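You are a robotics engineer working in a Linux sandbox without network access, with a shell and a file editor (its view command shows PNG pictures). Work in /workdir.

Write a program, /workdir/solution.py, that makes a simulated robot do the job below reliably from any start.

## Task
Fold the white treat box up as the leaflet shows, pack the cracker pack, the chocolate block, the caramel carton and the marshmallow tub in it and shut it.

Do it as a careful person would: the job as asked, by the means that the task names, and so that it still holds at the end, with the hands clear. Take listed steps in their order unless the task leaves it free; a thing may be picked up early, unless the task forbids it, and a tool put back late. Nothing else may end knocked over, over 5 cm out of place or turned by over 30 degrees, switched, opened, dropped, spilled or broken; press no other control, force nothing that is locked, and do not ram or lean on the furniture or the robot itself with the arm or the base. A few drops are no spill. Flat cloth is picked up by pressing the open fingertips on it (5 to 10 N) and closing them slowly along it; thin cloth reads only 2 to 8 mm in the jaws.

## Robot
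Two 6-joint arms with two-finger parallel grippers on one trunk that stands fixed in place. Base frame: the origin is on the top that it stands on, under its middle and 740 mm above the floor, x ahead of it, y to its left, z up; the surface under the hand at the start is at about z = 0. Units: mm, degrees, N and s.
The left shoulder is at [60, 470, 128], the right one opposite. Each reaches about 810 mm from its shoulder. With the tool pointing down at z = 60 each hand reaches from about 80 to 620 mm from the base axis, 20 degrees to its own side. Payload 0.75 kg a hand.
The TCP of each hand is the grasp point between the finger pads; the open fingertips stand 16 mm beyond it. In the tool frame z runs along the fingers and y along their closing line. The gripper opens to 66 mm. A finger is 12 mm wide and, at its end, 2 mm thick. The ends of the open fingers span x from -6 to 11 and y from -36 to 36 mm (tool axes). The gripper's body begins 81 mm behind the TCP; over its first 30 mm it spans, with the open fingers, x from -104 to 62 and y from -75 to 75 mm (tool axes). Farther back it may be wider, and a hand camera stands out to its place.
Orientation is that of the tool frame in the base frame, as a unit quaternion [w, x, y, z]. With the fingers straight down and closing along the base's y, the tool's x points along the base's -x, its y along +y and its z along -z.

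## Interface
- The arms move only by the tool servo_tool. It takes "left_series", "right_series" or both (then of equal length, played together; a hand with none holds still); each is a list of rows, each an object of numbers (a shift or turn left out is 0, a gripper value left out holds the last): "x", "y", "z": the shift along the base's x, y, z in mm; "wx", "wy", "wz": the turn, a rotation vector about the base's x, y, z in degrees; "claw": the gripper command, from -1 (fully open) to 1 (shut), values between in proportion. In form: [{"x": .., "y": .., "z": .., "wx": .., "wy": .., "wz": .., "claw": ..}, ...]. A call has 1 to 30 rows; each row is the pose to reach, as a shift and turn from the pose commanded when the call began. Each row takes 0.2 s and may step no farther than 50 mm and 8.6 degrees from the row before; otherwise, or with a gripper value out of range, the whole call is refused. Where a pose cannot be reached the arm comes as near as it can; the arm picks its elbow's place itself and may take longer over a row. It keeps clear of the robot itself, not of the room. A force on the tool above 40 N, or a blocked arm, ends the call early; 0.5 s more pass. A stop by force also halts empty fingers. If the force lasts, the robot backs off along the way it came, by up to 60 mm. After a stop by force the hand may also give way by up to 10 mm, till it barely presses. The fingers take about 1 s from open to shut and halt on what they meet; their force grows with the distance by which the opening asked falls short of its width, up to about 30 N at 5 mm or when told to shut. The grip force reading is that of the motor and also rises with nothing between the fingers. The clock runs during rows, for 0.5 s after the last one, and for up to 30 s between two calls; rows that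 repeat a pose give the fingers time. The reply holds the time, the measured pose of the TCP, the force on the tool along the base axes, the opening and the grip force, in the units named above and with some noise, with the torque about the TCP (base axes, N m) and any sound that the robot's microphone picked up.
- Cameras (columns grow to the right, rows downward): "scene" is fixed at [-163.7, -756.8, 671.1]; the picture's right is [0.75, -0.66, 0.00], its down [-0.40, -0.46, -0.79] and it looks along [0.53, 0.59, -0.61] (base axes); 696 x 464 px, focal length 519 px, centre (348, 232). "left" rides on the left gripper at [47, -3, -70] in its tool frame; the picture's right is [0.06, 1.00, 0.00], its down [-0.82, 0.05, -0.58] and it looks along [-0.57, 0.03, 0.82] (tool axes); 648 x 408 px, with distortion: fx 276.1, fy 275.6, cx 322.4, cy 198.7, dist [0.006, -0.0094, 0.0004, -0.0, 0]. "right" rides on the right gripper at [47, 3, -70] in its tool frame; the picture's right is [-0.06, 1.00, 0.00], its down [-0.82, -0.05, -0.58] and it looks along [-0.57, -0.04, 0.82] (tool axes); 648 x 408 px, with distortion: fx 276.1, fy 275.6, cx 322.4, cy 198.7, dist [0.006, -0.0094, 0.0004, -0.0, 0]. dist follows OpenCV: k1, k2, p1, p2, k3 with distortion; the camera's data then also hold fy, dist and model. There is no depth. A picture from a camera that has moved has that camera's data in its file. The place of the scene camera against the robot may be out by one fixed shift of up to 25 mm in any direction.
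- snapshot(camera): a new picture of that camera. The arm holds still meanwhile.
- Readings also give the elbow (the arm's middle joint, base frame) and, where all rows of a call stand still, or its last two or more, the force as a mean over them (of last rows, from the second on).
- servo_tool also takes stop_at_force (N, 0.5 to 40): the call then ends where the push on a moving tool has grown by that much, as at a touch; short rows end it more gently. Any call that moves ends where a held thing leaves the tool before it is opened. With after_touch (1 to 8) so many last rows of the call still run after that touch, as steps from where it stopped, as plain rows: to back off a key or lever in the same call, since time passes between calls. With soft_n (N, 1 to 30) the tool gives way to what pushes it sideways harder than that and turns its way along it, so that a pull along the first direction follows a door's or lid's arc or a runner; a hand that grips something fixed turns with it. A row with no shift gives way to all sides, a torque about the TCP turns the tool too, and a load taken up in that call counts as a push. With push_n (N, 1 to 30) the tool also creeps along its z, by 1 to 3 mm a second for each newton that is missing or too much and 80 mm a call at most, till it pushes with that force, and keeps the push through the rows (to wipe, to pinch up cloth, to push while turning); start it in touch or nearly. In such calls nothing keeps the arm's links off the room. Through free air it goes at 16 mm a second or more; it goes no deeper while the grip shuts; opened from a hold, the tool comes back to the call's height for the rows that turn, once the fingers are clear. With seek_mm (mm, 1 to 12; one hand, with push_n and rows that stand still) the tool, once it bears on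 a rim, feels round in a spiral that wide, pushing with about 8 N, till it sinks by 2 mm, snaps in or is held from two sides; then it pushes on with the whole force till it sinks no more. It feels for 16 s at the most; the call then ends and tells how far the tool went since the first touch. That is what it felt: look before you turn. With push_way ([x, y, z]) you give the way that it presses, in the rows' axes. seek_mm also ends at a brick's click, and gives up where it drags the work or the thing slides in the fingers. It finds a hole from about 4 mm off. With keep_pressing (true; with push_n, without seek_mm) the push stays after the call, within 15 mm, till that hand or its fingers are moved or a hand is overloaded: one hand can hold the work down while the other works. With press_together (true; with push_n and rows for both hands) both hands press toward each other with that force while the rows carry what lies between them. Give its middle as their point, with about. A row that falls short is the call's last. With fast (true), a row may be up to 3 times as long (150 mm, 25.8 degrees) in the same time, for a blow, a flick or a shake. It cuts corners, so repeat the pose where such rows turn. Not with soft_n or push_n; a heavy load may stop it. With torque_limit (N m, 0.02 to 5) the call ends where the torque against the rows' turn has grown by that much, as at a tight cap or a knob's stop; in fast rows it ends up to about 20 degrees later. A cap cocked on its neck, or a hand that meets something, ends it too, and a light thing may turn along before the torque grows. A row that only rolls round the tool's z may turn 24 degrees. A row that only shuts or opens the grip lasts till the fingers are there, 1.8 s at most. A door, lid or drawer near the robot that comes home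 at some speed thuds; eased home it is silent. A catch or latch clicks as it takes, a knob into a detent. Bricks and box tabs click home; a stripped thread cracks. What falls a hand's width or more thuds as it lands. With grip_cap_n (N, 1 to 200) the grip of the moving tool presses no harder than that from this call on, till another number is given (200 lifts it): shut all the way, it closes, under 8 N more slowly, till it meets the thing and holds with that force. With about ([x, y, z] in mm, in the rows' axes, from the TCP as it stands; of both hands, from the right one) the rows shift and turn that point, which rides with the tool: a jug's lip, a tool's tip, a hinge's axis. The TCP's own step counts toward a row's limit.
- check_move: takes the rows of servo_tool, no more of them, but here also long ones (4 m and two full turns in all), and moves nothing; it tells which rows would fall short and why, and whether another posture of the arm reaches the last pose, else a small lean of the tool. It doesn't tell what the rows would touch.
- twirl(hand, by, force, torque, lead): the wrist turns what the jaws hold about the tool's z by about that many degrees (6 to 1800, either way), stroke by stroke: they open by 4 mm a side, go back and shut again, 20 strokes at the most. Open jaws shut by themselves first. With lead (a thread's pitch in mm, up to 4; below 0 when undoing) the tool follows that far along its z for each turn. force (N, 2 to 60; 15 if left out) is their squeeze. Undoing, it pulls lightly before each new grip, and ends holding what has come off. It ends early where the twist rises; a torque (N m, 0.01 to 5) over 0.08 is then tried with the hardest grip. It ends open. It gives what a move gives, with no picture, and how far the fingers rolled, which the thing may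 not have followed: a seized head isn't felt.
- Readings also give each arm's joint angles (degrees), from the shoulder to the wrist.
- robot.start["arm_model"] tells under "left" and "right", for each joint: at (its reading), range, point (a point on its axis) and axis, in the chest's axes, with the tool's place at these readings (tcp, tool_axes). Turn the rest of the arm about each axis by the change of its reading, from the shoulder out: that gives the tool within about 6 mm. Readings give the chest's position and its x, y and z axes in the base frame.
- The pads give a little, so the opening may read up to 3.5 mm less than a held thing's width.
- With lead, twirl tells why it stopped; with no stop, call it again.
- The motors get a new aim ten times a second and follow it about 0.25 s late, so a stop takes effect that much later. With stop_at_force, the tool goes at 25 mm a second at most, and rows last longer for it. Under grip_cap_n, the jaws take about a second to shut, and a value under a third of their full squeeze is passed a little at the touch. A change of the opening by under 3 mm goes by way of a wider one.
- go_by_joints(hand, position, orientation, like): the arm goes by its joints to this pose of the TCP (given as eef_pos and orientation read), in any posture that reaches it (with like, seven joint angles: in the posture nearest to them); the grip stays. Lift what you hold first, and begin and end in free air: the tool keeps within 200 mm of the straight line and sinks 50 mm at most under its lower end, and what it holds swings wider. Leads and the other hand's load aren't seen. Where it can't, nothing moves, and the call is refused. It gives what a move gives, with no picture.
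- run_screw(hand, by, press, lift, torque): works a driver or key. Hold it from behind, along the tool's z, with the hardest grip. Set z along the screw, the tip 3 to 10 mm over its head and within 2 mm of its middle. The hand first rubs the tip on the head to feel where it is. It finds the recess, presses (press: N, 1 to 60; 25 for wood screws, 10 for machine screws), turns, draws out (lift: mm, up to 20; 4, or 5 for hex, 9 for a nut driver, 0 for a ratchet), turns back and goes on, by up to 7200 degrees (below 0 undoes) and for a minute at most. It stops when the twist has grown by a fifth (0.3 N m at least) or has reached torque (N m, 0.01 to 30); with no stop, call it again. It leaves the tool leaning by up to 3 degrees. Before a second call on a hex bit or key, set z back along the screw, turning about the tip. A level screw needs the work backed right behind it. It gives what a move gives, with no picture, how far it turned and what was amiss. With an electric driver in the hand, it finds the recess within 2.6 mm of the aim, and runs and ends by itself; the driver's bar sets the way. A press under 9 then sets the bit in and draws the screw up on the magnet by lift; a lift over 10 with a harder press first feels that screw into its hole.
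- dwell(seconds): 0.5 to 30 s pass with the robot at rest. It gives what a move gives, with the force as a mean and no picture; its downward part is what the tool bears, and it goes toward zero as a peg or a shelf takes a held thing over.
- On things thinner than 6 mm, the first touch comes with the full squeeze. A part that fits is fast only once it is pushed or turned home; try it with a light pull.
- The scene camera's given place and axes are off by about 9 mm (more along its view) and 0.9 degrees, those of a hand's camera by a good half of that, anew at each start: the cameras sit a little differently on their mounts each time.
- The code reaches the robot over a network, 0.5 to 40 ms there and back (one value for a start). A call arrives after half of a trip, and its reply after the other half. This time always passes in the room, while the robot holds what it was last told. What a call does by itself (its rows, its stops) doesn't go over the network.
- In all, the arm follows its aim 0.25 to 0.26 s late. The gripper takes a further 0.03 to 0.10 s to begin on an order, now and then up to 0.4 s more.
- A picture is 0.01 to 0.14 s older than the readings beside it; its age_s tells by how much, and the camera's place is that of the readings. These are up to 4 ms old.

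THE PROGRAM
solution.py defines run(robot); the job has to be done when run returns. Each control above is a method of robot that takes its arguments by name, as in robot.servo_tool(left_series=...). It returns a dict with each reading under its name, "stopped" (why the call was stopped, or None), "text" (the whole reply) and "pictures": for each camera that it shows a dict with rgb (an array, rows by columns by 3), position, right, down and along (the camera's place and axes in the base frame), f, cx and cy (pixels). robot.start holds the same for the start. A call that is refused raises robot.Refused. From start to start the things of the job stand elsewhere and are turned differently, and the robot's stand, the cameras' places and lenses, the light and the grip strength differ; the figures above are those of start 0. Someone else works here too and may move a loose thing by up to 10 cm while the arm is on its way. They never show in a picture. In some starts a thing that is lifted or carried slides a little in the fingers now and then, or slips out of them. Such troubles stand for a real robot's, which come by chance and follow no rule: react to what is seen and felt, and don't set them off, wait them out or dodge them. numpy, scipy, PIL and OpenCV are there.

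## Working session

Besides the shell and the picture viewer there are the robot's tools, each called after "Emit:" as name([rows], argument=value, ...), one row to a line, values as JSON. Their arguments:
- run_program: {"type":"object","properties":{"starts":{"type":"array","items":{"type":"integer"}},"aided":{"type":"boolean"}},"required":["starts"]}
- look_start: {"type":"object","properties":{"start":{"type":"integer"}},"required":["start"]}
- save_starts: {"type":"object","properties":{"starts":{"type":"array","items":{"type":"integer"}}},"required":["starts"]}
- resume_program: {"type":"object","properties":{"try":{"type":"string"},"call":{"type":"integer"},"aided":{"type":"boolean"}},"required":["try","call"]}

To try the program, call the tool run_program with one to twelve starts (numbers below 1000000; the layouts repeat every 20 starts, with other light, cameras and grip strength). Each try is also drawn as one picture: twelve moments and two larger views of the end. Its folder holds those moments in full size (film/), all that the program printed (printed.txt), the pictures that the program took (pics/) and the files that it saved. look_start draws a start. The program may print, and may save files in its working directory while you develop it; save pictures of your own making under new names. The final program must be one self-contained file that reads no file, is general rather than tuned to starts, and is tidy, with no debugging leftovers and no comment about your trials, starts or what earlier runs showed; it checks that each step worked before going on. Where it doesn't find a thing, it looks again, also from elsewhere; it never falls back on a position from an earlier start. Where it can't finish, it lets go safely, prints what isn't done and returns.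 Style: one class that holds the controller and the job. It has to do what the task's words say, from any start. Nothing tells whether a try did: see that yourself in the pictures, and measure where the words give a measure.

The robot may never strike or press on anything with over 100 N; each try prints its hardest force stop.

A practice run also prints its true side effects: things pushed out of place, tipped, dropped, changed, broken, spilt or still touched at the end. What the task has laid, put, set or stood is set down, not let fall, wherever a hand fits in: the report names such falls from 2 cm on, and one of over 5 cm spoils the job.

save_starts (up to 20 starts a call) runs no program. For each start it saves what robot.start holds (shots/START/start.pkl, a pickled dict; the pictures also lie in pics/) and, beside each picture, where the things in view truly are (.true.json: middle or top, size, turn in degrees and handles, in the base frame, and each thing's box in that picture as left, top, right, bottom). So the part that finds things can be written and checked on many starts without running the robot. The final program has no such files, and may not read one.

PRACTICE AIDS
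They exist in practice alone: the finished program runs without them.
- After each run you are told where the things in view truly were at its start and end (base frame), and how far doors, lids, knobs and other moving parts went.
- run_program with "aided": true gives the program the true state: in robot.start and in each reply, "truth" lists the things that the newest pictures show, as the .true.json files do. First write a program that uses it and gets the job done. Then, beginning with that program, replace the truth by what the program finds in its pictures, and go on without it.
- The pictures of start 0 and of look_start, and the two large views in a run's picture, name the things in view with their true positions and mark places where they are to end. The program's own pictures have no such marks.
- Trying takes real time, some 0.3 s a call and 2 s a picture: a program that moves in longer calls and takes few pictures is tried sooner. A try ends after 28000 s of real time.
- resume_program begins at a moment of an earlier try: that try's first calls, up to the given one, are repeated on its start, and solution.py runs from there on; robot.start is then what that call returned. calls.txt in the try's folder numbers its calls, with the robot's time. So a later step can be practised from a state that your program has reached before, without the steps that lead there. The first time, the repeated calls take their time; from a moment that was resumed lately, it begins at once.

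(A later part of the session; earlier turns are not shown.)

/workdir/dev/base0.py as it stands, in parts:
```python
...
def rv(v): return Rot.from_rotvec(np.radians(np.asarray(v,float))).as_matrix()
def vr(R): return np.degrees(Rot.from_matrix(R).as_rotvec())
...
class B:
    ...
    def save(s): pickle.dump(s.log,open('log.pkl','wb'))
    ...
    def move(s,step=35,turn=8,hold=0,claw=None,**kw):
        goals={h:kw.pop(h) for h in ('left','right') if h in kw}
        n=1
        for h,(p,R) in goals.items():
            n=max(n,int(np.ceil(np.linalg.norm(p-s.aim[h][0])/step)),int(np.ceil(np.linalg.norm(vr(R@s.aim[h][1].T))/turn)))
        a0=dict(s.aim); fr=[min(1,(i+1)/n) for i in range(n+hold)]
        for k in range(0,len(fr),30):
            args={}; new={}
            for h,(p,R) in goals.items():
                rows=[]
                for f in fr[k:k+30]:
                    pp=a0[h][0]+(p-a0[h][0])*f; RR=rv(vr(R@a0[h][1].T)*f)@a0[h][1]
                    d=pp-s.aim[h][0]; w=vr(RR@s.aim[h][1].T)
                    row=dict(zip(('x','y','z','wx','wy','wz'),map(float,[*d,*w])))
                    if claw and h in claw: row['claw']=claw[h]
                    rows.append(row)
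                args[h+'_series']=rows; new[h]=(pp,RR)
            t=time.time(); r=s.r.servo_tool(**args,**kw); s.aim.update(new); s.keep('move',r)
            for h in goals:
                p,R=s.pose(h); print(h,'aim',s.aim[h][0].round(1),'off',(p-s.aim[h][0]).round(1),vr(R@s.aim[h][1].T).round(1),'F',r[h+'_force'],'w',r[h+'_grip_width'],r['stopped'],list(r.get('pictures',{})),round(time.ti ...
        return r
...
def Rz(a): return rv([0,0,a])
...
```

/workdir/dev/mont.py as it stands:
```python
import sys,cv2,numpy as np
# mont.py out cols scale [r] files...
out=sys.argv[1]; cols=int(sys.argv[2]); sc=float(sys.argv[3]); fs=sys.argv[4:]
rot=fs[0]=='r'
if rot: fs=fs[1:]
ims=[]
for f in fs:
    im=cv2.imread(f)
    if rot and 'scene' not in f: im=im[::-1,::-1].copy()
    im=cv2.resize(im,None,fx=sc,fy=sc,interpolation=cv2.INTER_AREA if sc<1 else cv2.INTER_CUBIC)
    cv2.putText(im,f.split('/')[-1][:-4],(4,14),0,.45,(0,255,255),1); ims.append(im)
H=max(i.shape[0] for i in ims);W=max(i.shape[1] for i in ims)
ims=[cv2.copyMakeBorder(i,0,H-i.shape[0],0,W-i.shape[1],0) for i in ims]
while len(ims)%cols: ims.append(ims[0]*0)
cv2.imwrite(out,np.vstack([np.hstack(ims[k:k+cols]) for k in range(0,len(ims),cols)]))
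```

Emit:
run_program(starts=[10,30,11], aided=true)

```text
start 10: the program ran to its end; ended at 145 s after 107 calls; force stops 0; side effects: none; picture: runs/003_start10/film.png
truly, at the start (base frame, mm): white treat box middle [231.0, -58.0, 2.0], turned 179.0 degrees; cracker pack middle [262.0, 212.0, 15.0], turned -36.0 degrees; white treat box inside top [231.0, -59.0, 3.0], turned 179.0 degrees; chocolate block middle [365.0, 211.0, 10.0], turned -32.0 degrees; caramel carton middle [356.0, 350.0, 15.0], turned -102.0 degrees; marshmallow tub middle [55.0, 145.0, 18.0], turned 95.0 degrees; white treat box lid flap middle [228.0, -405.0, 2.0], turned to 0.0 degrees (shut 90.0, open 0.0); white treat box left lid wing middle [335.0, -298.0, 2.0], turned to 0.0 degrees (shut 90.0, open 0.0); coconut collar middle [350.0, 440.0, 15.0], turned -90.0 degrees; top shoot middle [460.0, 477.0, 29.0], turned -90.0 degrees; large trunk ring middle [375.0, 545.0, 8.0], turned -90.0 degrees; white treat box lid middle [229.0, -294.0, 2.0], turned to 0.0 degrees (shut 90.0, open 0.0); small coconut middle [460.0, 529.0, 21.0], turned -90.0 degrees; medium trunk ring middle [290.0, 545.0, 8.0], turned -90.0 degrees; palm crown middle [230.0, 440.0, 13.0], turned -90.0 degrees; small coconut middle [460.0, 581.0, 21.0], turned -90.0 degrees
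truly, at the end (base frame, mm): white treat box middle [231.0, -58.0, 2.0], turned 179.0 degrees; cracker pack middle [262.0, 212.0, 15.0], turned -36.0 degrees; white treat box inside top [231.0, -59.0, 3.0], turned 179.0 degrees; chocolate block middle [365.0, 211.0, 10.0], turned -32.0 degrees; caramel carton middle [356.0, 350.0, 15.0], turned -102.0 degrees; marshmallow tub middle [55.0, 145.0, 18.0], turned 95.0 degrees; white treat box lid flap middle [228.0, -405.0, 2.0], turned to 0.0 degrees (shut 90.0, open 0.0); white treat box lid middle [229.0, -294.0, 2.0], turned to 0.0 degrees (shut 90.0, open 0.0); white treat box left lid wing middle [335.0, -298.0, 2.0], turned to 0.0 degrees (shut 90.0, open 0.0); coconut collar middle [350.0, 440.0, 15.0], turned -90.0 degrees; white treat box right lid wing middle [123.0, -296.0, 2.0], turned to 0.0 degrees (shut 90.0, open 0.0); palm crown middle [230.0, 440.0, 13.0], turned -90.0 degrees; white treat box back wall middle [230.0, -178.0, 2.0], turned to -0.0 degrees (shut 90.0, open 0.0); white treat box left back ear middle [345.0, -179.0, 2.0], turned to 0.0 degrees (shut 90.0, open 0.0); medium trunk ring middle [290.0, 545.0, 8.0], turned -90.0 degrees; white treat box right back ear middle [115.0, -177.0, 2.0], turned to 0.0 degrees (shut 90.0, open 0.0)
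truly, parts that move: white treat box lid flap turns from 90 (shut) to 0 (open) degrees: 0 at the start, 0 to 0 on the way, 0 at the end; white treat box left lid wing turns from 90 (shut) to 0 (open) degrees: 0 at the start, 0 to 0 on the way, 0 at the end; white treat box lid turns from 90 (shut) to 0 (open) degrees: 0 at the start, 0 to 0 on the way, 0 at the end; white treat box left back ear turns from 90 (shut) to 0 (open) degrees: 0 at the start, 0 to 0 on the way, 0 at the end; white treat box back wall turns from 90 (shut) to 0 (open) degrees: -0 at the start, -0 to -0 on the way, -0 at the end; white treat box right lid wing turns from 90 (shut) to 0 (open) degrees: 0 at the start, 0 to 0 on the way, 0 at the end; white treat box left side turns from 90 (shut) to 0 (open) degrees: 0 at the start, 0 to 0 on the way, 0 at the end; white treat box right back ear turns from 90 (shut) to 0 (open) degrees: 0 at the start, 0 to 0 on the way, 0 at the end
-10.1] [1.8 0.2 0.3] F [5.0, -11.0, -0.4] w 66.0 None [] 1.7
left aim [275.5 -60.7 165.4] off [-0.4  0.8 -4.3] [0.5 1.  0.2] F [-8.4, 18.3, -5.0] w 66.0 None [] 2.0
left aim [301.1 -47.3 121.4] off [ -2.4   0.9 -18.9] [ 2.1  0.4 -0. ] F [11.7, -17.7, 0.6] w 66.0 None [] 1.6
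left aim [277.8 -67.7 102.7] off [ -2.3   1.7 -19.1] [ 2.4  0.3 -0. ] F [7.2, -16.0, -1.2] w 66.0 None [] 0.8
left aim [243.9 -11.6 172.7] off [  0.3   0.1 -15.6] [1.9 1.7 0.3] F [5.6, -17.0, 2.4] w 66.0 None [] 2.2
left aim [203.9  -3.2 129.3] off [ -0.1   1.5 -12.6] [ 1.3  1.1 -0.5] F [3.2, -13.4, -0.3] w 66.0 None [] 0.8
left aim [254.8 -40.3 117.8] off [-1.4  4.9 -5.2] [ 1.7 -0.1  0.4] F [-2.2, 8.1, -0.2] w 66.0 None [] 2.3
left aim [262.8  48.9 103.5] off [-1.3  0.8 -9.9] [1.9 0.3 0.4] F [7.0, -8.5, -1.9] w 66.0 None [] 0.7
left aim [213.9 -63.4 144.7] off [-2.1  2.  -4.1] [ 0.9 -0.1  0.4] F [-6.5, 14.9, -4.0] w 66.0 None [] 1.1
left aim [250.6 -44.8 190.1] off [-1.7 -0.2 -4. ] [0.4 0.1 0.4] F [-9.1, 16.4, -7.3] w 66.0 None [] 0.8
left aim [189.8 -75.4  93. ] off [ -1.4   3.2 -17.7] [1.7 0.9 0.1] F [5.4, -17.2, -0.5] w 66.0 None [] 0.8
left aim [291.4 -51.1 132. ] off [-2.   2.1 -6.9] [0.8 1.3 0. ] F [-4.3, 9.0, -2.2] w 66.0 None [] 1.3
left aim [224.9  35.4 116.6] off [ 0.2  2.  -9.8] [ 1.3  1.1 -0.4] F [4.6, -10.4, -1.0] w 66.0 None [] 0.9
left aim [210.1  -6.4 122.4] off [-2.1  3.  -3.9] [ 0.1  0.  -0.1] F [-4.8, 10.4, -2.9] w 66.0 None [] 0.8
left aim [179.3   7.9 193.5] off [  0.1   0.3 -14.9] [ 1.5  0.2 -0.1] F [1.0, -1.1, -5.4] w 66.0 None [] 0.8
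left aim [264.8  36.5 124.9] off [-1.   1.7 -1.7] [-0.2  0.4  0.2] F [-1.1, 1.6, 2.7] w 66.0 None [] 1.1
left aim [304.8 -12.3 200.8] off [-0.4  1.7 -4.5] [0.1 0.7 0.1] F [-10.4, 16.7, -6.8] w 66.0 None [] 0.6
left aim [272.   23.7 168.2] off [  0.3  -0.1 -12. ] [ 1.6  0.4 -0.1] F [9.0, -11.7, 0.0] w 66.0 None [] 1.4
left aim [278.  -35.2 167.7] off [-0.2  0.8 -4.7] [ 1.  -0.2 -0.1] F [-9.5, 16.7, -5.1] w 66.0 None [] 0.9
left aim [186.1  23.1 155.7] off [  1.7   0.6 -11.6] [2.3 0.  0.3] F [5.0, -12.2, 0.5] w 66.0 None [] 0.7
left aim [248.7  17.9 135.3] off [-2.6  1.2 -2.6] [0.2 1.2 0.3] F [-7.5, 11.7, -2.4] w 66.0 None [] 1.8
left aim [197.6 -40.9  97.4] off [-0.6  3.1 -3.7] [0.3 0.1 0.1] F [-3.8, 12.4, -1.9] w 66.0 None [] 1.0
left aim [231.3  62.7 163.7] off [-0.1  0.2 -8.5] [1.  0.8 0.3] F [7.6, -10.9, 0.4] w 66.0 None [] 0.7
left aim [300. 330. 260.] off [-3.8  0.5 -1.5] [ 0.5  0.1 -0.6] F [-2.3, 0.5, -5.5] w 66.0 None [] 1.3

start 30: the program ran to its end; ended at 144 s after 107 calls; force stops 0; side effects: none; picture: runs/003_start30/film.png
truly, at the start (base frame, mm): white treat box middle [231.0, -58.0, 2.0], turned 179.0 degrees; cracker pack middle [262.0, 212.0, 15.0], turned -36.0 degrees; white treat box inside top [231.0, -59.0, 3.0], turned 179.0 degrees; chocolate block middle [365.0, 211.0, 10.0], turned -32.0 degrees; caramel carton middle [356.0, 350.0, 15.0], turned -102.0 degrees; marshmallow tub middle [55.0, 145.0, 18.0], turned 95.0 degrees; white treat box lid flap middle [228.0, -405.0, 2.0], turned to 0.0 degrees (shut 90.0, open 0.0); white treat box left lid wing middle [335.0, -298.0, 2.0], turned to 0.0 degrees (shut 90.0, open 0.0); top shoot middle [460.0, 477.0, 29.0], turned -90.0 degrees; coconut collar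 middle [350.0, 440.0, 15.0], turned -90.0 degrees; white treat box lid middle [229.0, -294.0, 2.0], turned to 0.0 degrees (shut 90.0, open 0.0); small coconut middle [460.0, 529.0, 21.0], turned -90.0 degrees; large trunk ring middle [375.0, 545.0, 8.0], turned -90.0 degrees; palm crown middle [230.0, 440.0, 13.0], turned -90.0 degrees; medium trunk ring middle [290.0, 545.0, 8.0], turned -90.0 degrees; small coconut middle [460.0, 581.0, 21.0], turned -90.0 degrees
truly, at the end (base frame, mm): white treat box middle [231.0, -58.0, 2.0], turned 179.0 degrees; cracker pack middle [262.0, 212.0, 15.0], turned -36.0 degrees; white treat box inside top [231.0, -59.0, 3.0], turned 179.0 degrees; chocolate block middle [365.0, 211.0, 10.0], turned -32.0 degrees; caramel carton middle [356.0, 350.0, 15.0], turned -102.0 degrees; marshmallow tub middle [55.0, 145.0, 18.0], turned 95.0 degrees; white treat box lid flap middle [228.0, -405.0, 2.0], turned to 0.0 degrees (shut 90.0, open 0.0); white treat box lid middle [229.0, -294.0, 2.0], turned to 0.0 degrees (shut 90.0, open 0.0); white treat box left lid wing middle [335.0, -298.0, 2.0], turned to 0.0 degrees (shut 90.0, open 0.0); coconut collar middle [350.0, 440.0, 15.0], turned -90.0 degrees; white treat box right lid wing middle [123.0, -296.0, 2.0], turned to 0.0 degrees (shut 90.0, open 0.0); palm crown middle [230.0, 440.0, 13.0], turned -90.0 degrees; white treat box back wall middle [230.0, -178.0, 2.0], turned to -0.0 degrees (shut 90.0, open 0.0); white treat box left back ear middle [345.0, -179.0, 2.0], turned to 0.0 degrees (shut 90.0, open 0.0); white treat box right back ear middle [115.0, -177.0, 2.0], turned to 0.0 degrees (shut 90.0, open 0.0); white treat box inner wall middle [233.0, 117.0, 2.0],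 turned to 0.0 degrees (shut 90.0, open 0.0)
truly, parts that move: white treat box lid flap turns from 90 (shut) to 0 (open) degrees: 0 at the start, 0 to 0 on the way, 0 at the end; white treat box left lid wing turns from 90 (shut) to 0 (open) degrees: 0 at the start, 0 to 0 on the way, 0 at the end; white treat box lid turns from 90 (shut) to 0 (open) degrees: 0 at the start, 0 to 0 on the way, 0 at the end; white treat box left back ear turns from 90 (shut) to 0 (open) degrees: 0 at the start, 0 to 0 on the way, 0 at the end; white treat box back wall turns from 90 (shut) to 0 (open) degrees: -0 at the start, -0 to -0 on the way, -0 at the end; white treat box right lid wing turns from 90 (shut) to 0 (open) degrees: 0 at the start, 0 to 0 on the way, 0 at the end; white treat box left side turns from 90 (shut) to 0 (open) degrees: 0 at the start, 0 to 0 on the way, 0 at the end; white treat box right back ear turns from 90 (shut) to 0 (open) degrees: 0 at the start, 0 to 0 on the way, 0 at the end
off [-1.2  0.9 -7.9] [ 1.6 -0.1  0.2] F [4.1, -9.8, 0.7] w 65.9 None [] 1.5
left aim [275.5 -60.7 165.4] off [-1.2  1.6 -4.9] [0.6 1.2 0. ] F [0.5, 0.7, 2.7] w 65.9 None [] 2.1
left aim [301.1 -47.3 121.4] off [ -1.8   1.8 -18.4] [ 1.6  0.5 -0.4] F [11.8, -19.3, 0.6] w 65.9 None [] 1.7
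left aim [277.8 -67.7 102.7] off [ -0.9   3.  -16.5] [2.1 0.4 0.4] F [8.8, -15.0, -1.3] w 65.9 None [] 0.8
left aim [243.9 -11.6 172.7] off [  0.7   1.  -13.7] [2.  1.9 0.2] F [6.1, -17.9, 2.7] w 65.9 None [] 2.2
left aim [203.9  -3.2 129.3] off [ -1.1   2.  -11.2] [ 1.6  1.4 -0.6] F [4.2, -13.3, -0.5] w 65.9 None [] 0.8
left aim [254.8 -40.3 117.8] off [-1.4  5.  -4.3] [ 1.4 -0.4  0.5] F [-3.0, 9.6, 1.4] w 65.9 None [] 2.0
left aim [262.8  48.9 103.5] off [-0.9  2.9 -8.9] [1.7 0.1 0.7] F [6.9, -9.4, -2.8] w 65.9 None [] 0.7
left aim [213.9 -63.4 144.7] off [-2.1  1.6 -4.1] [0.2 0.1 1. ] F [-6.7, 15.0, -3.2] w 65.9 None [] 1.0
left aim [250.6 -44.8 190.1] off [-1.6  0.8 -4.1] [0.3 0.2 0.6] F [-5.0, 7.5, -2.0] w 65.9 None [] 0.8
left aim [189.8 -75.4  93. ] off [ -1.7   2.4 -16. ] [1.4 1.2 0.4] F [6.1, -16.9, -1.9] w 65.9 None [] 0.7
left aim [291.4 -51.1 132. ] off [-3.   1.  -4.9] [0.9 1.8 0. ] F [-4.8, 9.9, -3.0] w 65.9 None [] 1.3
left aim [224.9  35.4 116.6] off [ 0.1  2.  -9.1] [ 1.4  1.2 -0.3] F [5.0, -10.4, -1.2] w 65.9 None [] 0.9
left aim [210.1  -6.4 122.4] off [-2.1  2.6 -3.2] [ 0.1  0.5 -0.3] F [-3.8, 11.2, -1.9] w 65.9 None [] 0.9
left aim [179.3   7.9 193.5] off [ -0.6   1.4 -13.7] [1.2 0.3 0.3] F [1.5, -3.7, -5.7] w 65.9 None [] 0.8
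left aim [264.8  36.5 124.9] off [0.3 0.9 0.3] [-0.4  0.5 -0. ] F [-1.8, 1.1, 1.6] w 65.9 None [] 1.1
left aim [304.8 -12.3 200.8] off [-0.2  1.3 -2.6] [-0.2  1.2 -0. ] F [-10.9, 15.8, -6.3] w 65.9 None [] 0.6
left aim [272.   23.7 168.2] off [  0.1   1.5 -12.3] [1.4 0.2 0.4] F [8.7, -11.2, 1.6] w 65.9 None [] 1.3
left aim [278.  -35.2 167.7] off [-0.9  1.9 -3. ] [ 1.1 -0.5  0. ] F [-9.3, 16.6, -5.7] w 65.9 None [] 0.9
left aim [186.1  23.1 155.7] off [-1.8  0.7 -8.9] [ 1.9 -0.3 -0. ] F [4.3, -14.2, 0.8] w 65.9 None [] 0.7
left aim [248.7  17.9 135.3] off [-2.6  1.4 -2.2] [0.3 1.2 0.3] F [-8.2, 13.0, -2.8] w 65.9 None [] 1.7
left aim [197.6 -40.9  97.4] off [-2.7  3.7 -2.3] [ 0.2  0.4 -0.1] F [-5.3, 12.0, -0.4] w 65.9 None [] 0.9
left aim [231.3  62.7 163.7] off [-1.3 -0.4 -7.8] [0.9 0.8 0.1] F [6.3, -9.4, 1.1] w 65.9 None [] 0.7
left aim [300. 330. 260.] off [-1.  -1.1 -2.4] [ 0.2 -0.  -0.5] F [-2.0, 1.5, -5.4] w 65.9 None [] 1.3

start 11: the program ran to its end; ended at 154 s after 107 calls; force stops 0; side effects: none; picture: runs/003_start11/film.png
truly, at the start (base frame, mm): white treat box middle [294.0, -83.0, 2.0], turned 167.0 degrees; cracker pack middle [224.0, 207.0, 15.0], turned -122.0 degrees; white treat box inside top [293.0, -85.0, 3.0], turned 167.0 degrees; chocolate block middle [102.0, 249.0, 10.0], turned -54.0 degrees; caramel carton middle [70.0, 122.0, 15.0], turned 176.0 degrees; marshmallow tub middle [399.0, 230.0, 18.0], turned 164.0 degrees; white treat box front wall middle [321.0, 35.0, 2.0], turned to -0.0 degrees (shut 90.0, open 0.0); white treat box wall top middle [327.0, 61.0, 2.0], turned to -0.0 degrees (shut 90.0, open 0.0); white treat box inner wall middle [333.0, 87.0, 2.0], turned to 0.0 degrees (shut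 90.0, open 0.0); white treat box right front ear middle [209.0, 62.0, 2.0], turned to -0.0 degrees (shut 90.0, open 0.0); white treat box right side middle [181.0, -57.0, 2.0], turned to 0.0 degrees (shut 90.0, open 0.0); white treat box left front ear middle [434.0, 10.0, 2.0], turned to -0.0 degrees (shut 90.0, open 0.0); white treat box left side middle [406.0, -109.0, 2.0], turned to 0.0 degrees (shut 90.0, open 0.0); white treat box back wall middle [267.0, -201.0, 2.0], turned to -0.0 degrees (shut 90.0, open 0.0); white treat box right back ear middle [154.0, -174.0, 2.0], turned to 0.0 degrees (shut 90.0, open 0.0); white treat box left back ear middle [379.0, -226.0, 2.0], turned to 0.0 degrees (shut 90.0, open 0.0)
truly, at the end (base frame, mm): white treat box middle [294.0, -83.0, 2.0], turned 167.0 degrees; cracker pack middle [224.0, 207.0, 15.0], turned -122.0 degrees; white treat box inside top [293.0, -85.0, 3.0], turned 167.0 degrees; chocolate block middle [102.0, 249.0, 10.0], turned -54.0 degrees; caramel carton middle [70.0, 122.0, 15.0], turned 176.0 degrees; marshmallow tub middle [399.0, 230.0, 18.0], turned 164.0 degrees; coconut collar middle [350.0, 440.0, 15.0], turned -90.0 degrees; palm crown middle [230.0, 440.0, 13.0], turned -90.0 degrees; white treat box back wall middle [267.0, -201.0, 2.0], turned to -0.0 degrees (shut 90.0, open 0.0); top shoot middle [460.0, 477.0, 29.0], turned -90.0 degrees; white treat box lid middle [241.0, -313.0, 2.0], turned to 0.0 degrees (shut 90.0, open 0.0); white treat box left back ear middle [379.0, -226.0, 2.0], turned to 0.0 degrees (shut 90.0, open 0.0); medium trunk ring middle [290.0, 545.0, 8.0], turned -90.0 degrees; white treat box left lid wing middle [343.0, -340.0, 2.0], turned to 0.0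 degrees (shut 90.0, open 0.0); white treat box right back ear middle [154.0, -174.0, 2.0], turned to 0.0 degrees (shut 90.0, open 0.0); large trunk ring middle [375.0, 545.0, 8.0], turned -90.0 degrees
truly, parts that move: white treat box front wall turns from 90 (shut) to 0 (open) degrees: -0 at the start, -0 to -0 on the way, -0 at the end; white treat box wall top turns from 90 (shut) to 0 (open) degrees: -0 at the start, -0 to -0 on the way, -0 at the end; white treat box inner wall turns from 90 (shut) to 0 (open) degrees: 0 at the start, 0 to 0 on the way, 0 at the end; white treat box right front ear turns from 90 (shut) to 0 (open) degrees: -0 at the start, -0 to -0 on the way, -0 at the end; white treat box right side turns from 90 (shut) to 0 (open) degrees: 0 at the start, 0 to 0 on the way, 0 at the end; white treat box left front ear turns from 90 (shut) to 0 (open) degrees: -0 at the start, -0 to -0 on the way, -0 at the end; white treat box left side turns from 90 (shut) to 0 (open) degrees: 0 at the start, 0 to 0 on the way, 0 at the end; white treat box back wall turns from 90 (shut) to 0 (open) degrees: -0 at the start, -0 to -0 on the way, -0 at the end
.2] F [-7.8, 18.1, -6.1] w 66.0 None [] 2.3
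left aim [239.5 -72.2 129.5] off [-1.   2.  -3.7] [ 0.3  0.2 -0.7] F [-2.0, 15.2, -3.0] w 66.0 None [] 1.5
left aim [246.4 -15.4 160.6] off [  0.7   0.3 -12.1] [ 1.5  1.1 -0. ] F [3.5, -13.7, 0.3] w 66.0 None [] 1.1
left aim [266.9 -28.2 129.3] off [-1.7  5.4 -4.8] [ 1.2  1.2 -0.3] F [-3.8, 10.1, -0.9] w 66.0 None [] 0.6
left aim [317.8 -65.3 117.8] off [-2.4  4.9 -5.8] [1.  0.2 0.2] F [-4.2, 8.9, 1.4] w 66.0 None [] 1.9
left aim [241.1  23.  152.8] off [ 0.6  0.5 -9.6] [ 1.5  1.3 -0.1] F [5.2, -11.9, -1.8] w 66.0 None [] 2.0
left aim [ 252.8 -100.4   93. ] off [-0.6  3.8 -6.2] [ 0.3  0.7 -0.2] F [-6.5, 15.8, -1.4] w 66.0 None [] 0.9
left aim [287.9  10.4 116.6] off [ -1.2   2.  -13.2] [ 1.5  1.8 -0.4] F [6.9, -11.3, -1.5] w 66.0 None [] 0.9
left aim [273.1 -31.4 122.4] off [-1.9  3.7 -4.3] [ 0.5  0.7 -0.1] F [-7.5, 12.8, -3.3] w 66.0 None [] 1.0
left aim [242.3 -17.1 193.5] off [  0.7   1.2 -18.1] [ 1.3  1.1 -0.1] F [2.5, -3.2, -5.1] w 66.0 None [] 0.8
left aim [275.4 -48.2 110.8] off [-1.9  2.4 -4. ] [ 0.3  0.7 -0.7] F [-4.2, 18.6, -3.2] w 66.0 None [] 0.8
left aim [250.7 -60.1  99.9] off [ -0.5   3.5 -16.2] [ 1.7  0.5 -0.3] F [3.3, -14.8, -0.8] w 66.0 None [] 0.7
left aim [249.1  -1.9 155.7] off [ -1.1   1.4 -12.4] [ 1.7 -0.2 -0.1] F [6.6, -13.9, 1.7] w 66.0 None [] 1.2
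left aim [250.7 -56.7 181.7] off [ -0.1   1.  -17. ] [ 1.8  1.4 -0.1] F [5.2, -19.0, 1.1] w 66.0 None [] 1.9
left aim [260.6 -65.9  97.4] off [-0.8  3.7 -2.9] [ 0.3  0.4 -0.2] F [-5.7, 11.7, -0.9] w 66.0 None [] 0.9
left aim [294.3  37.7 163.7] off [-0.8 -0.4 -8.9] [ 1.2  1.4 -0.3] F [7.1, -9.7, 0.3] w 66.0 None [] 0.7
left aim [293.7 -66.5 156.4] off [-1.2  4.2 -4.5] [ 1.5  1.3 -0.2] F [-3.9, 9.5, -0.5] w 66.0 None [] 1.2
left aim [256.2 -62.1 110. ] off [ -1.    2.9 -14.9] [ 2.5  1.6 -0.4] F [3.4, -14.2, -1.6] w 66.0 None [] 0.6
left aim [250.4 -99.3 137.1] off [-1.3  2.4 -4.9] [ 0.4  0.5 -0.5] F [-6.6, 19.3, -5.1] w 66.0 None [] 1.3
left aim [289.2  39.6 139.9] off [ 0.1  2.3 -9.4] [1.4 0.7 0.3] F [8.5, -9.3, -1.2] w 66.0 None [] 1.2
left aim [306.6   1.6 166.2] off [-0.8  4.2 -3.2] [0.4 0.9 0.2] F [-5.7, 9.3, -2.8] w 66.0 None [] 1.0
left aim [267.9  60.1 120.9] off [ 1.1  2.6 -7.2] [2.  1.3 0.2] F [3.9, -10.0, -1.0] w 66.0 None [] 1.4
left aim [256.6  -3.2  90.1] off [-2.5  0.9  1.3] [-0.2 -0.2 -0.3] F [1.0, -0.9, 3.2] w 66.0 None [] 2.1
left aim [300. 330. 260.] off [-0.4  0.6 -5.1] [ 0.2  0.7 -0.1] F [1.4, -0.8, -5.9] w 66.0 None [] 1.1
```

```bash
cd /workdir/dev; python3 mont.py ../tmp/a.png 6 .33 $(ls ../runs/003_start10/pics/*_right.png | sed -n 2,25p)
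```

```text
(no output)
```

View /workdir/tmp/a.png

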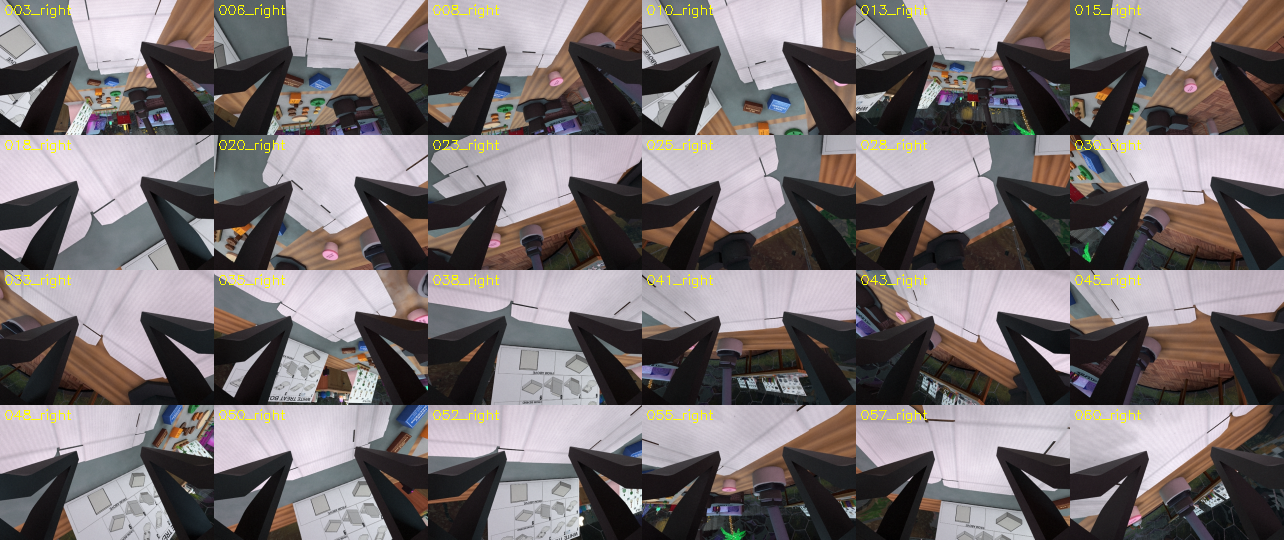

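```bash
cd /workdir/dev; cat > util.py <<'E'
import numpy as np,pickle,cv2,json,glob
from base0 import *
np.set_printoptions(precision=2,suppress=True,linewidth=200)
def camRT(p): 
    R=np.column_stack([p['right'],p['down'],p['along']]); u,_,v=np.linalg.svd(R); return np.array(p['position'],float),u@v
def proj(p,c,R,X):
    Y=(X-c)@R; z=Y[...,2]; x=Y[...,0]/z; y=Y[...,1]/z
    if 'dist' in p:
        k1,k2,p1,p2,k3=p['dist']; r=np.minimum(x*x+y*y,3); g=1+r*(k1+r*(k2+r*k3))
        x,y=x*g+2*p1*x*y+p2*(r+2*x*x),y*g+p1*(r+2*y*y)+2*p2*x*y
    return np.stack([p['f']*x+p['cx'],p.get('fy',p['f'])*y+p['cy']],-1),z
LOC={'':(0,0),'back wall':(0,-120.8),'front wall':(0,120.8),'inner wall':(0,174.9),'wall top':(0,148.1),'left back ear':(115.5,-120.3),'right back ear':(-115.5,-120.3),'left front ear':(115.5,122.4),'right front ear':(-115.5,122.4),'left side':(115.6,0),'right side':(-115.6,0),'lid':(0,-236),'lid flap':(0,-347),'left lid wing':(106,-239),'right lid wing':(-106,-239)}
def flatpose(truths):
    th={t['name']:t for t in truths}
    a=[];b=[]
    for k,v in LOC.items():
        n=('white treat box '+k).strip()
        if n in th: a.append(v); b.append(th[n]['centre'][:2])
    a=np.array(a);b=np.array(b); A=a-a.mean(0);B=b-b.mean(0)
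    y=np.degrees(np.arctan2((A[:,0]*B[:,1]-A[:,1]*B[:,0]).sum(),(A*B).sum())); R=Rz(y)
    return np.r_[b.mean(0)-R[:2,:2]@a.mean(0),0],R
def rect(p,c,R,s=2,xr=(-160,160),yr=(-390,220),z=3):
    # image: columns = -y, rows = -x
    X,Y=np.meshgrid(np.arange(xr[1],xr[0],-1/s),np.arange(yr[1],yr[0],-1/s),indexing='ij')
    uv,d=proj(p,c,R,np.stack([X,Y,X*0+z],-1)); uv[d<=0]=-9
    return cv2.remap(p['rgb'],uv[...,0].astype('f4'),uv[...,1].astype('f4'),cv2.INTER_CUBIC),uv
E
cat > r1.py <<'E'
from util import *
L=pickle.load(open('../runs/002_start0/log.pkl','rb'))
t,Rb=flatpose(sum([l.get('truth',[]) for l in L],[]))
print([ (l['tag'],len(l['truth'])) for l in L])
out=[]
s=pickle.load(open('../shots/5/start.pkl','rb')); tr=sum([json.load(open(f))['things'] for f in glob.glob('../shots/5/pics/*.true.json')],[])
t,Rb=flatpose(tr); p=s['pictures']['scene']; c,R=camRT(p)
im,_=rect(p,(c-t)@Rb,Rb.T@R)
for x in range(-150,151,50): cv2.line(im,(0,(160-x)*2),(8,(160-x)*2),(255,255,0)); cv2.putText(im,str(x),(10,(160-x)*2+4),0,.4,(255,255,0))
for y in range(-350,201,50): cv2.line(im,((220-y)*2,0),((220-y)*2,8),(255,255,0)); cv2.putText(im,str(y),((220-y)*2-10,20),0,.4,(255,255,0))
cv2.imwrite('../tmp/a.png',im[...,::-1])
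E
python3 r1.py
```

```text
[('start', 16), ('move', 16), ('snap', 16), ('move', 16), ('snap', 16), ('move', 16), ('snap', 16), ('move', 16), ('snap', 16), ('move', 16), ('snap', 16), ('move', 16), ('snap', 16), ('move', 16), ('snap', 16), ('snap', 16), ('move', 16), ('snap', 16), ('move', 16), ('snap', 16), ('snap', 16)]
```

View /workdir/tmp/a.png

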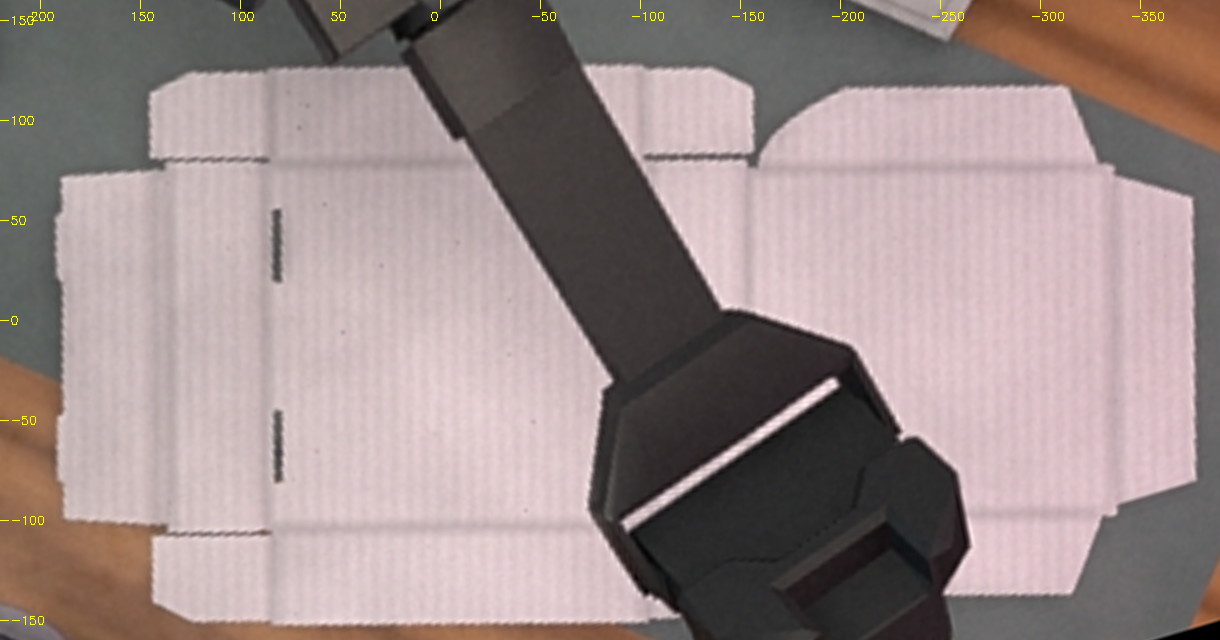

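```bash
cd /workdir/dev; cat > cal1.py <<'E'
from util import *
from scipy.optimize import least_squares
from scipy.ndimage import map_coordinates
import sys
HALF=[(0,197.5),(32.5,197.5),(34,200.3),(65,200.3),(66.5,197.5),(86,197.5),(88.5,151.3),(88.5,146),(91.5,146),(91.5,94.5),(94,94.5),(94,153),(126,153),(137,132.5),(137.5,94),(139.5,94),(139.5,-94),(137.5,-94),(137.5,-128.5),(128,-148.5),(94.5,-148.5),(94.5,-94),(91.5,-94),(91.5,-146),(89,-146),(89,-150),(102,-156),(113,-166),(121,-178),(127,-194),(127,-305.5),(89,-321),(89,-328.5),(82.5,-328.5),(71,-368),(0,-368)]
SLOT=[(31.5,92),(31.5,87.5),(68,87.5),(68,92),(31.5,92)]
try: HALF,SLOT=pickle.load(open('outline.pkl','rb'))
except Exception: pass
def samples(ds=4):
    P=[];N=[];I=[]
    for li,poly in enumerate((HALF,SLOT)):
        for k,(a,b) in enumerate(zip(np.array(poly[:-1],float),np.array(poly[1:],float))):
            l=np.linalg.norm(b-a)
            if l<4: continue
            n=max(1,int(l/ds)); t=(b-a)/l
            for f in (np.arange(n)+.5)/n:
                for s in (1,-1):
                    P.append([*((a+(b-a)*f)*[s,1]),3]); N.append([-t[1]*s,t[0],0]); I.append((li,k,f))
    return np.array(P),np.array(N),np.array(I)
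P0,N,I=samples()
def fit(p,c,R,mask):
    g=cv2.GaussianBlur(p['rgb'].min(2).astype('f4'),(0,0),.7)
    def geo(c,R):
        P=P0.copy(); face=((c-P)*N).sum(1)
        uv,z=proj(p,c,R,P); T=np.cross(N,[0,0,1]); t=proj(p,c,R,P+T)[0]-uv; n=np.stack([-t[:,1],t[:,0]],1); n/=np.linalg.norm(n,axis=1)[:,None]
        n*=np.sign(((proj(p,c,R,P+N*.5)[0]-uv)*n).sum(1))[:,None]
        v=(z>20)&(uv[:,0]>4)&(uv[:,0]<643)&(uv[:,1]>4)&(uv[:,1]<403); return P,uv,n,v,face/c[2]
    gb=cv2.GaussianBlur(g,(0,0),2.5); gy,gx=np.gradient(gb); m=cv2.dilate(mask.astype('u1'),np.ones((9,9)))>0; gx[m]=0; gy[m]=0
    best=(-1e9,)
    for rz in range(-6,7,2):
        P,uv,n,v,_=geo(c,R@Rz(rz))
        for rx in np.arange(-8,8.1,.8):
            for ry in np.arange(-8,8.1,.8):
                R2=R@rv([rx,ry,rz]); u=proj(p,c,R2,P[v][::3])[0].round().astype(int); w=(u[:,0]>=0)&(u[:,0]<648)&(u[:,1]>=0)&(u[:,1]<408); u=u[w]; nn=n[v][::3][w]
                sc=np.clip(-(gx[u[:,1],u[:,0]]*nn[:,0]+gy[u[:,1],u[:,0]]*nn[:,1]),0,6).sum()
                if sc>best[0]: best=(sc,R2)
    R=best[1]; c0=c
    for rad in (14,10,7,4,3,2,2):
        P,uv,n,v,face=geo(c,R); s=np.arange(-rad-1,rad+1.01,.25)
        if rad<4: v&=face<.15
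        q=uv[v,None]+n[v,None]*s[:,None]; pr=map_coordinates(g,[q[...,1],q[...,0]],order=1,mode='nearest'); mk=map_coordinates(mask.astype('f4'),[q[...,1],q[...,0]],order=0,cval=1)
        d=(pr[:,:-8]-pr[:,8:])*(1-mk[:,4:-4]); k=(d*np.exp(-.3*(s[4:-4]/rad)**2)).argmax(1); good=d[np.arange(len(k)),k]>12
        tg=(uv[v]+n[v]*s[4:-4][k][:,None])[good]; PP=P[v][good]; nn=n[v][good]
        f=lambda x:np.r_[((proj(p,c+x[:3],R@rv(x[3:]),PP)[0]-tg)*nn).sum(1),(c+x[:3]-c0)/30]
        r=least_squares(f,np.zeros(6),loss='cauchy',f_scale=rad/4); c=c+r.x[:3]; R=R@rv(r.x[3:])
    return c,R,dict(res=r.fun[:-3],n=good.sum(),I=I[v][good],tg=tg,nn=nn,P=PP,N=N[v][good],H=r.jac.T@r.jac)
if __name__=='__main__':
  out=[]
  for st in (10,30,11):
    L=pickle.load(open(f'../runs/003_start{st}/log.pkl','rb')); t,Rb=flatpose(sum([l['truth'] for l in L],[]))
    for h in ('right','left'):
        S=[(L[i-1],l['pictures'][h]) for i,l in enumerate(L) if l['tag']=='snap' and h in l['pictures']]
        mask=cv2.dilate((np.max([p['rgb'].max(2) for _,p in S],0)<95).astype('u1'),np.ones((7,7)))>0
        for m,p in S:
            c0,R0=camRT(p); c,R,o=fit(p,(c0-t)@Rb,Rb.T@R0,mask); cw=Rb@c+t; Rw=Rb@R
            tcp=np.array(m[h+'_eef_pos']); tt=cw+Rw@R0.T@(tcp-c0)
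            if st==10: print(st,h,o['n'],np.median(abs(o['res'])).round(2),'dtcp',tt-tcp,'dR',vr(Rw@R0.T),np.delete(m[h+'_joint angles'],2).round())
            out.append(dict(st=st,h=h,m={k:v for k,v in m.items() if k!='truth'},p=p,c=c,R=R,t=t,Rb=Rb,o=o,mask=mask))
  pickle.dump(out,open('cal.pkl','wb'))
E
time python3 cal1.py | awk 'NR%2'
```

```text
10 right 276 0.24 dtcp [1.84 4.04 4.08] dR [ 1.61 -0.24  3.01] [ 40.  -9. 106.  15.  74. -50.]
10 right 145 0.21 dtcp [2.89 3.1  5.05] dR [1.95 0.86 2.71] [ 61.  16.  90.  18.  74. -48.]
10 right 210 0.01 dtcp [2.14 3.02 5.25] dR [ 0.85 -0.89  2.31] [ 49. -23. 128.  21.  51. -53.]
10 right 103 0.05 dtcp [ -0.06 -11.2  -11.6 ] dR [ 3.34 -5.1   3.35] [ 47.   7. 110.  19.  59.  69.]
10 right 212 0.25 dtcp [-5.04  2.37  3.27] dR [1.53 1.57 3.33] [  58.   28.   63.   -1.  100. -103.]
10 right 193 0.01 dtcp [-6.42 -4.49  0.55] dR [0.1  2.03 3.27] [  69.   15.   85.  -18.   86. -173.]
10 right 149 0.22 dtcp [-4.57 -0.63  3.65] dR [ 1.46 -0.59  2.12] [  47.  -12.  130.   20.   52. -173.]
10 right 112 0.22 dtcp [ 1.93 -5.66  0.54] dR [0.26 0.71 3.02] [ 63.  -3. 119. -19.  51.  59.]
10 right 169 0.19 dtcp [-4.84  0.45  5.67] dR [ 2.55 -1.72  1.46] [  31.    0.  116.   34.   69. -173.]
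10 right 143 0.23 dtcp [ 5.21 -4.99  2.86] dR [ 1.18 -1.39  1.8 ] [ 40. -12. 126.  34.  45.  17.]
10 right 129 0.02 dtcp [ 3.68 -5.81  1.5 ] dR [-0.36  0.3   2.44] [ 68. -10. 133. -27.  33.  69.]
10 right 153 0.24 dtcp [ 2.33 -5.57  2.4 ] dR [-0.31  2.42  2.92] [ 86.   9. 102. -16.  77.  90.]
10 right 173 0.02 dtcp [1.56 5.57 6.1 ] dR [ 3.   -0.28  1.99] [ 42.  10. 105.  32.  78. -94.]
10 left 208 0.01 dtcp [3.11 4.37 5.4 ] dR [0.53 1.04 1.16] [68. 38. 46. 11. 92. -8.]
10 left 327 0.25 dtcp [3.39 2.67 5.94] dR [0.62 0.69 1.04] [ 58.  42.  44.  20. 108. -24.]
10 left 239 0.22 dtcp [3.49 4.   4.58] dR [0.29 1.08 1.2 ] [ 66.  39.  44.   6.  86. -76.]
10 left 128 0.01 dtcp [1.59 4.96 5.35] dR [0.2  1.63 1.23] [63. 32. 75. 19. 51. 69.]
10 left 222 0.23 dtcp [3.01 4.95 3.63] dR [0.33 1.15 1.67] [ 76.  15.  96.  -8.  47. -46.]
10 left 184 0.03 dtcp [1.75 3.08 5.64] dR [0.08 1.69 1.21] [ 53.  15. 104.  38.  49.  57.]
10 left 235 0.24 dtcp [3.08 3.74 5.66] dR [0.58 1.01 1.  ] [63. 40. 39. 20. 97.  7.]
10 left 224 0.24 dtcp [2.74 3.14 5.09] dR [0.23 0.97 1.36] [ 66.  38.  53.   1.  79. -92.]
10 left 213 0.02 dtcp [2.53 3.99 4.84] dR [0.53 1.   1.42] [ 67.  23.  81.  15.  68. -30.]
10 left 239 0.24 dtcp [3.98 3.64 4.75] dR [0.32 1.43 1.09] [ 54.  16.  94.  30.  59. -81.]
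10 left 165 0.24 dtcp [1.96 4.36 5.3 ] dR [0.23 1.61 1.06] [54. 17. 87. 30. 64. 26.]
10 left 215 0.25 dtcp [2.25 3.08 4.99] dR [0.37 1.46 1.54] [72. 14. 88.  5. 67. 88.]
10 left 211 0.17 dtcp [2.86 3.69 5.33] dR [0.61 1.1  1.46] [71. 32. 69. 10. 73. -6.]
real	1m6.224s
user	1m3.672s
sys	0m0.598s
```

```bash
cd /workdir/dev; cat > cal2.py <<'E'
from cal1 import *
D=pickle.load(open('cal.pkl','rb'))
s=4; acc=0; W=0
for d in D:
    if d['o']['n']<120: continue
    im,uv=rect(d['p'],d['c'],d['R'],s,(-150,150),(-380,210))
    ok_=cv2.remap((~d['mask']).astype('f4'),uv[...,0].astype('f4'),uv[...,1].astype('f4'),0)
    X,Y=np.meshgrid(np.arange(150,-150,-1/s),np.arange(210,-380,-1/s),indexing='ij'); c=d['c']
    r=np.sqrt((X-c[0])**2+(Y-c[1])**2+c[2]**2); w=ok_*(c[2]/r)**8*(200/r)**2
    acc=acc+im.min(2)*w; W=W+w
fl=lambda a:np.roll(a[::-1],1,0)
M=((acc+fl(acc))/(W+fl(W)+1e-9)); np.save('mosaic.npy',M)
im=cv2.cvtColor(M[:600].astype('u1'),cv2.COLOR_GRAY2BGR)
for x,y in list(HALF)+list(SLOT): cv2.circle(im,(round((210-y)*s),round((150-x)*s)),1,(0,0,255),-1)
cv2.imwrite('../tmp/a.png',np.vstack([np.hstack([im[:,:560],im[:,1160:1800]]),im[:400,1160:]]))
E
python3 cal2.py
```

```text
(no output)
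```

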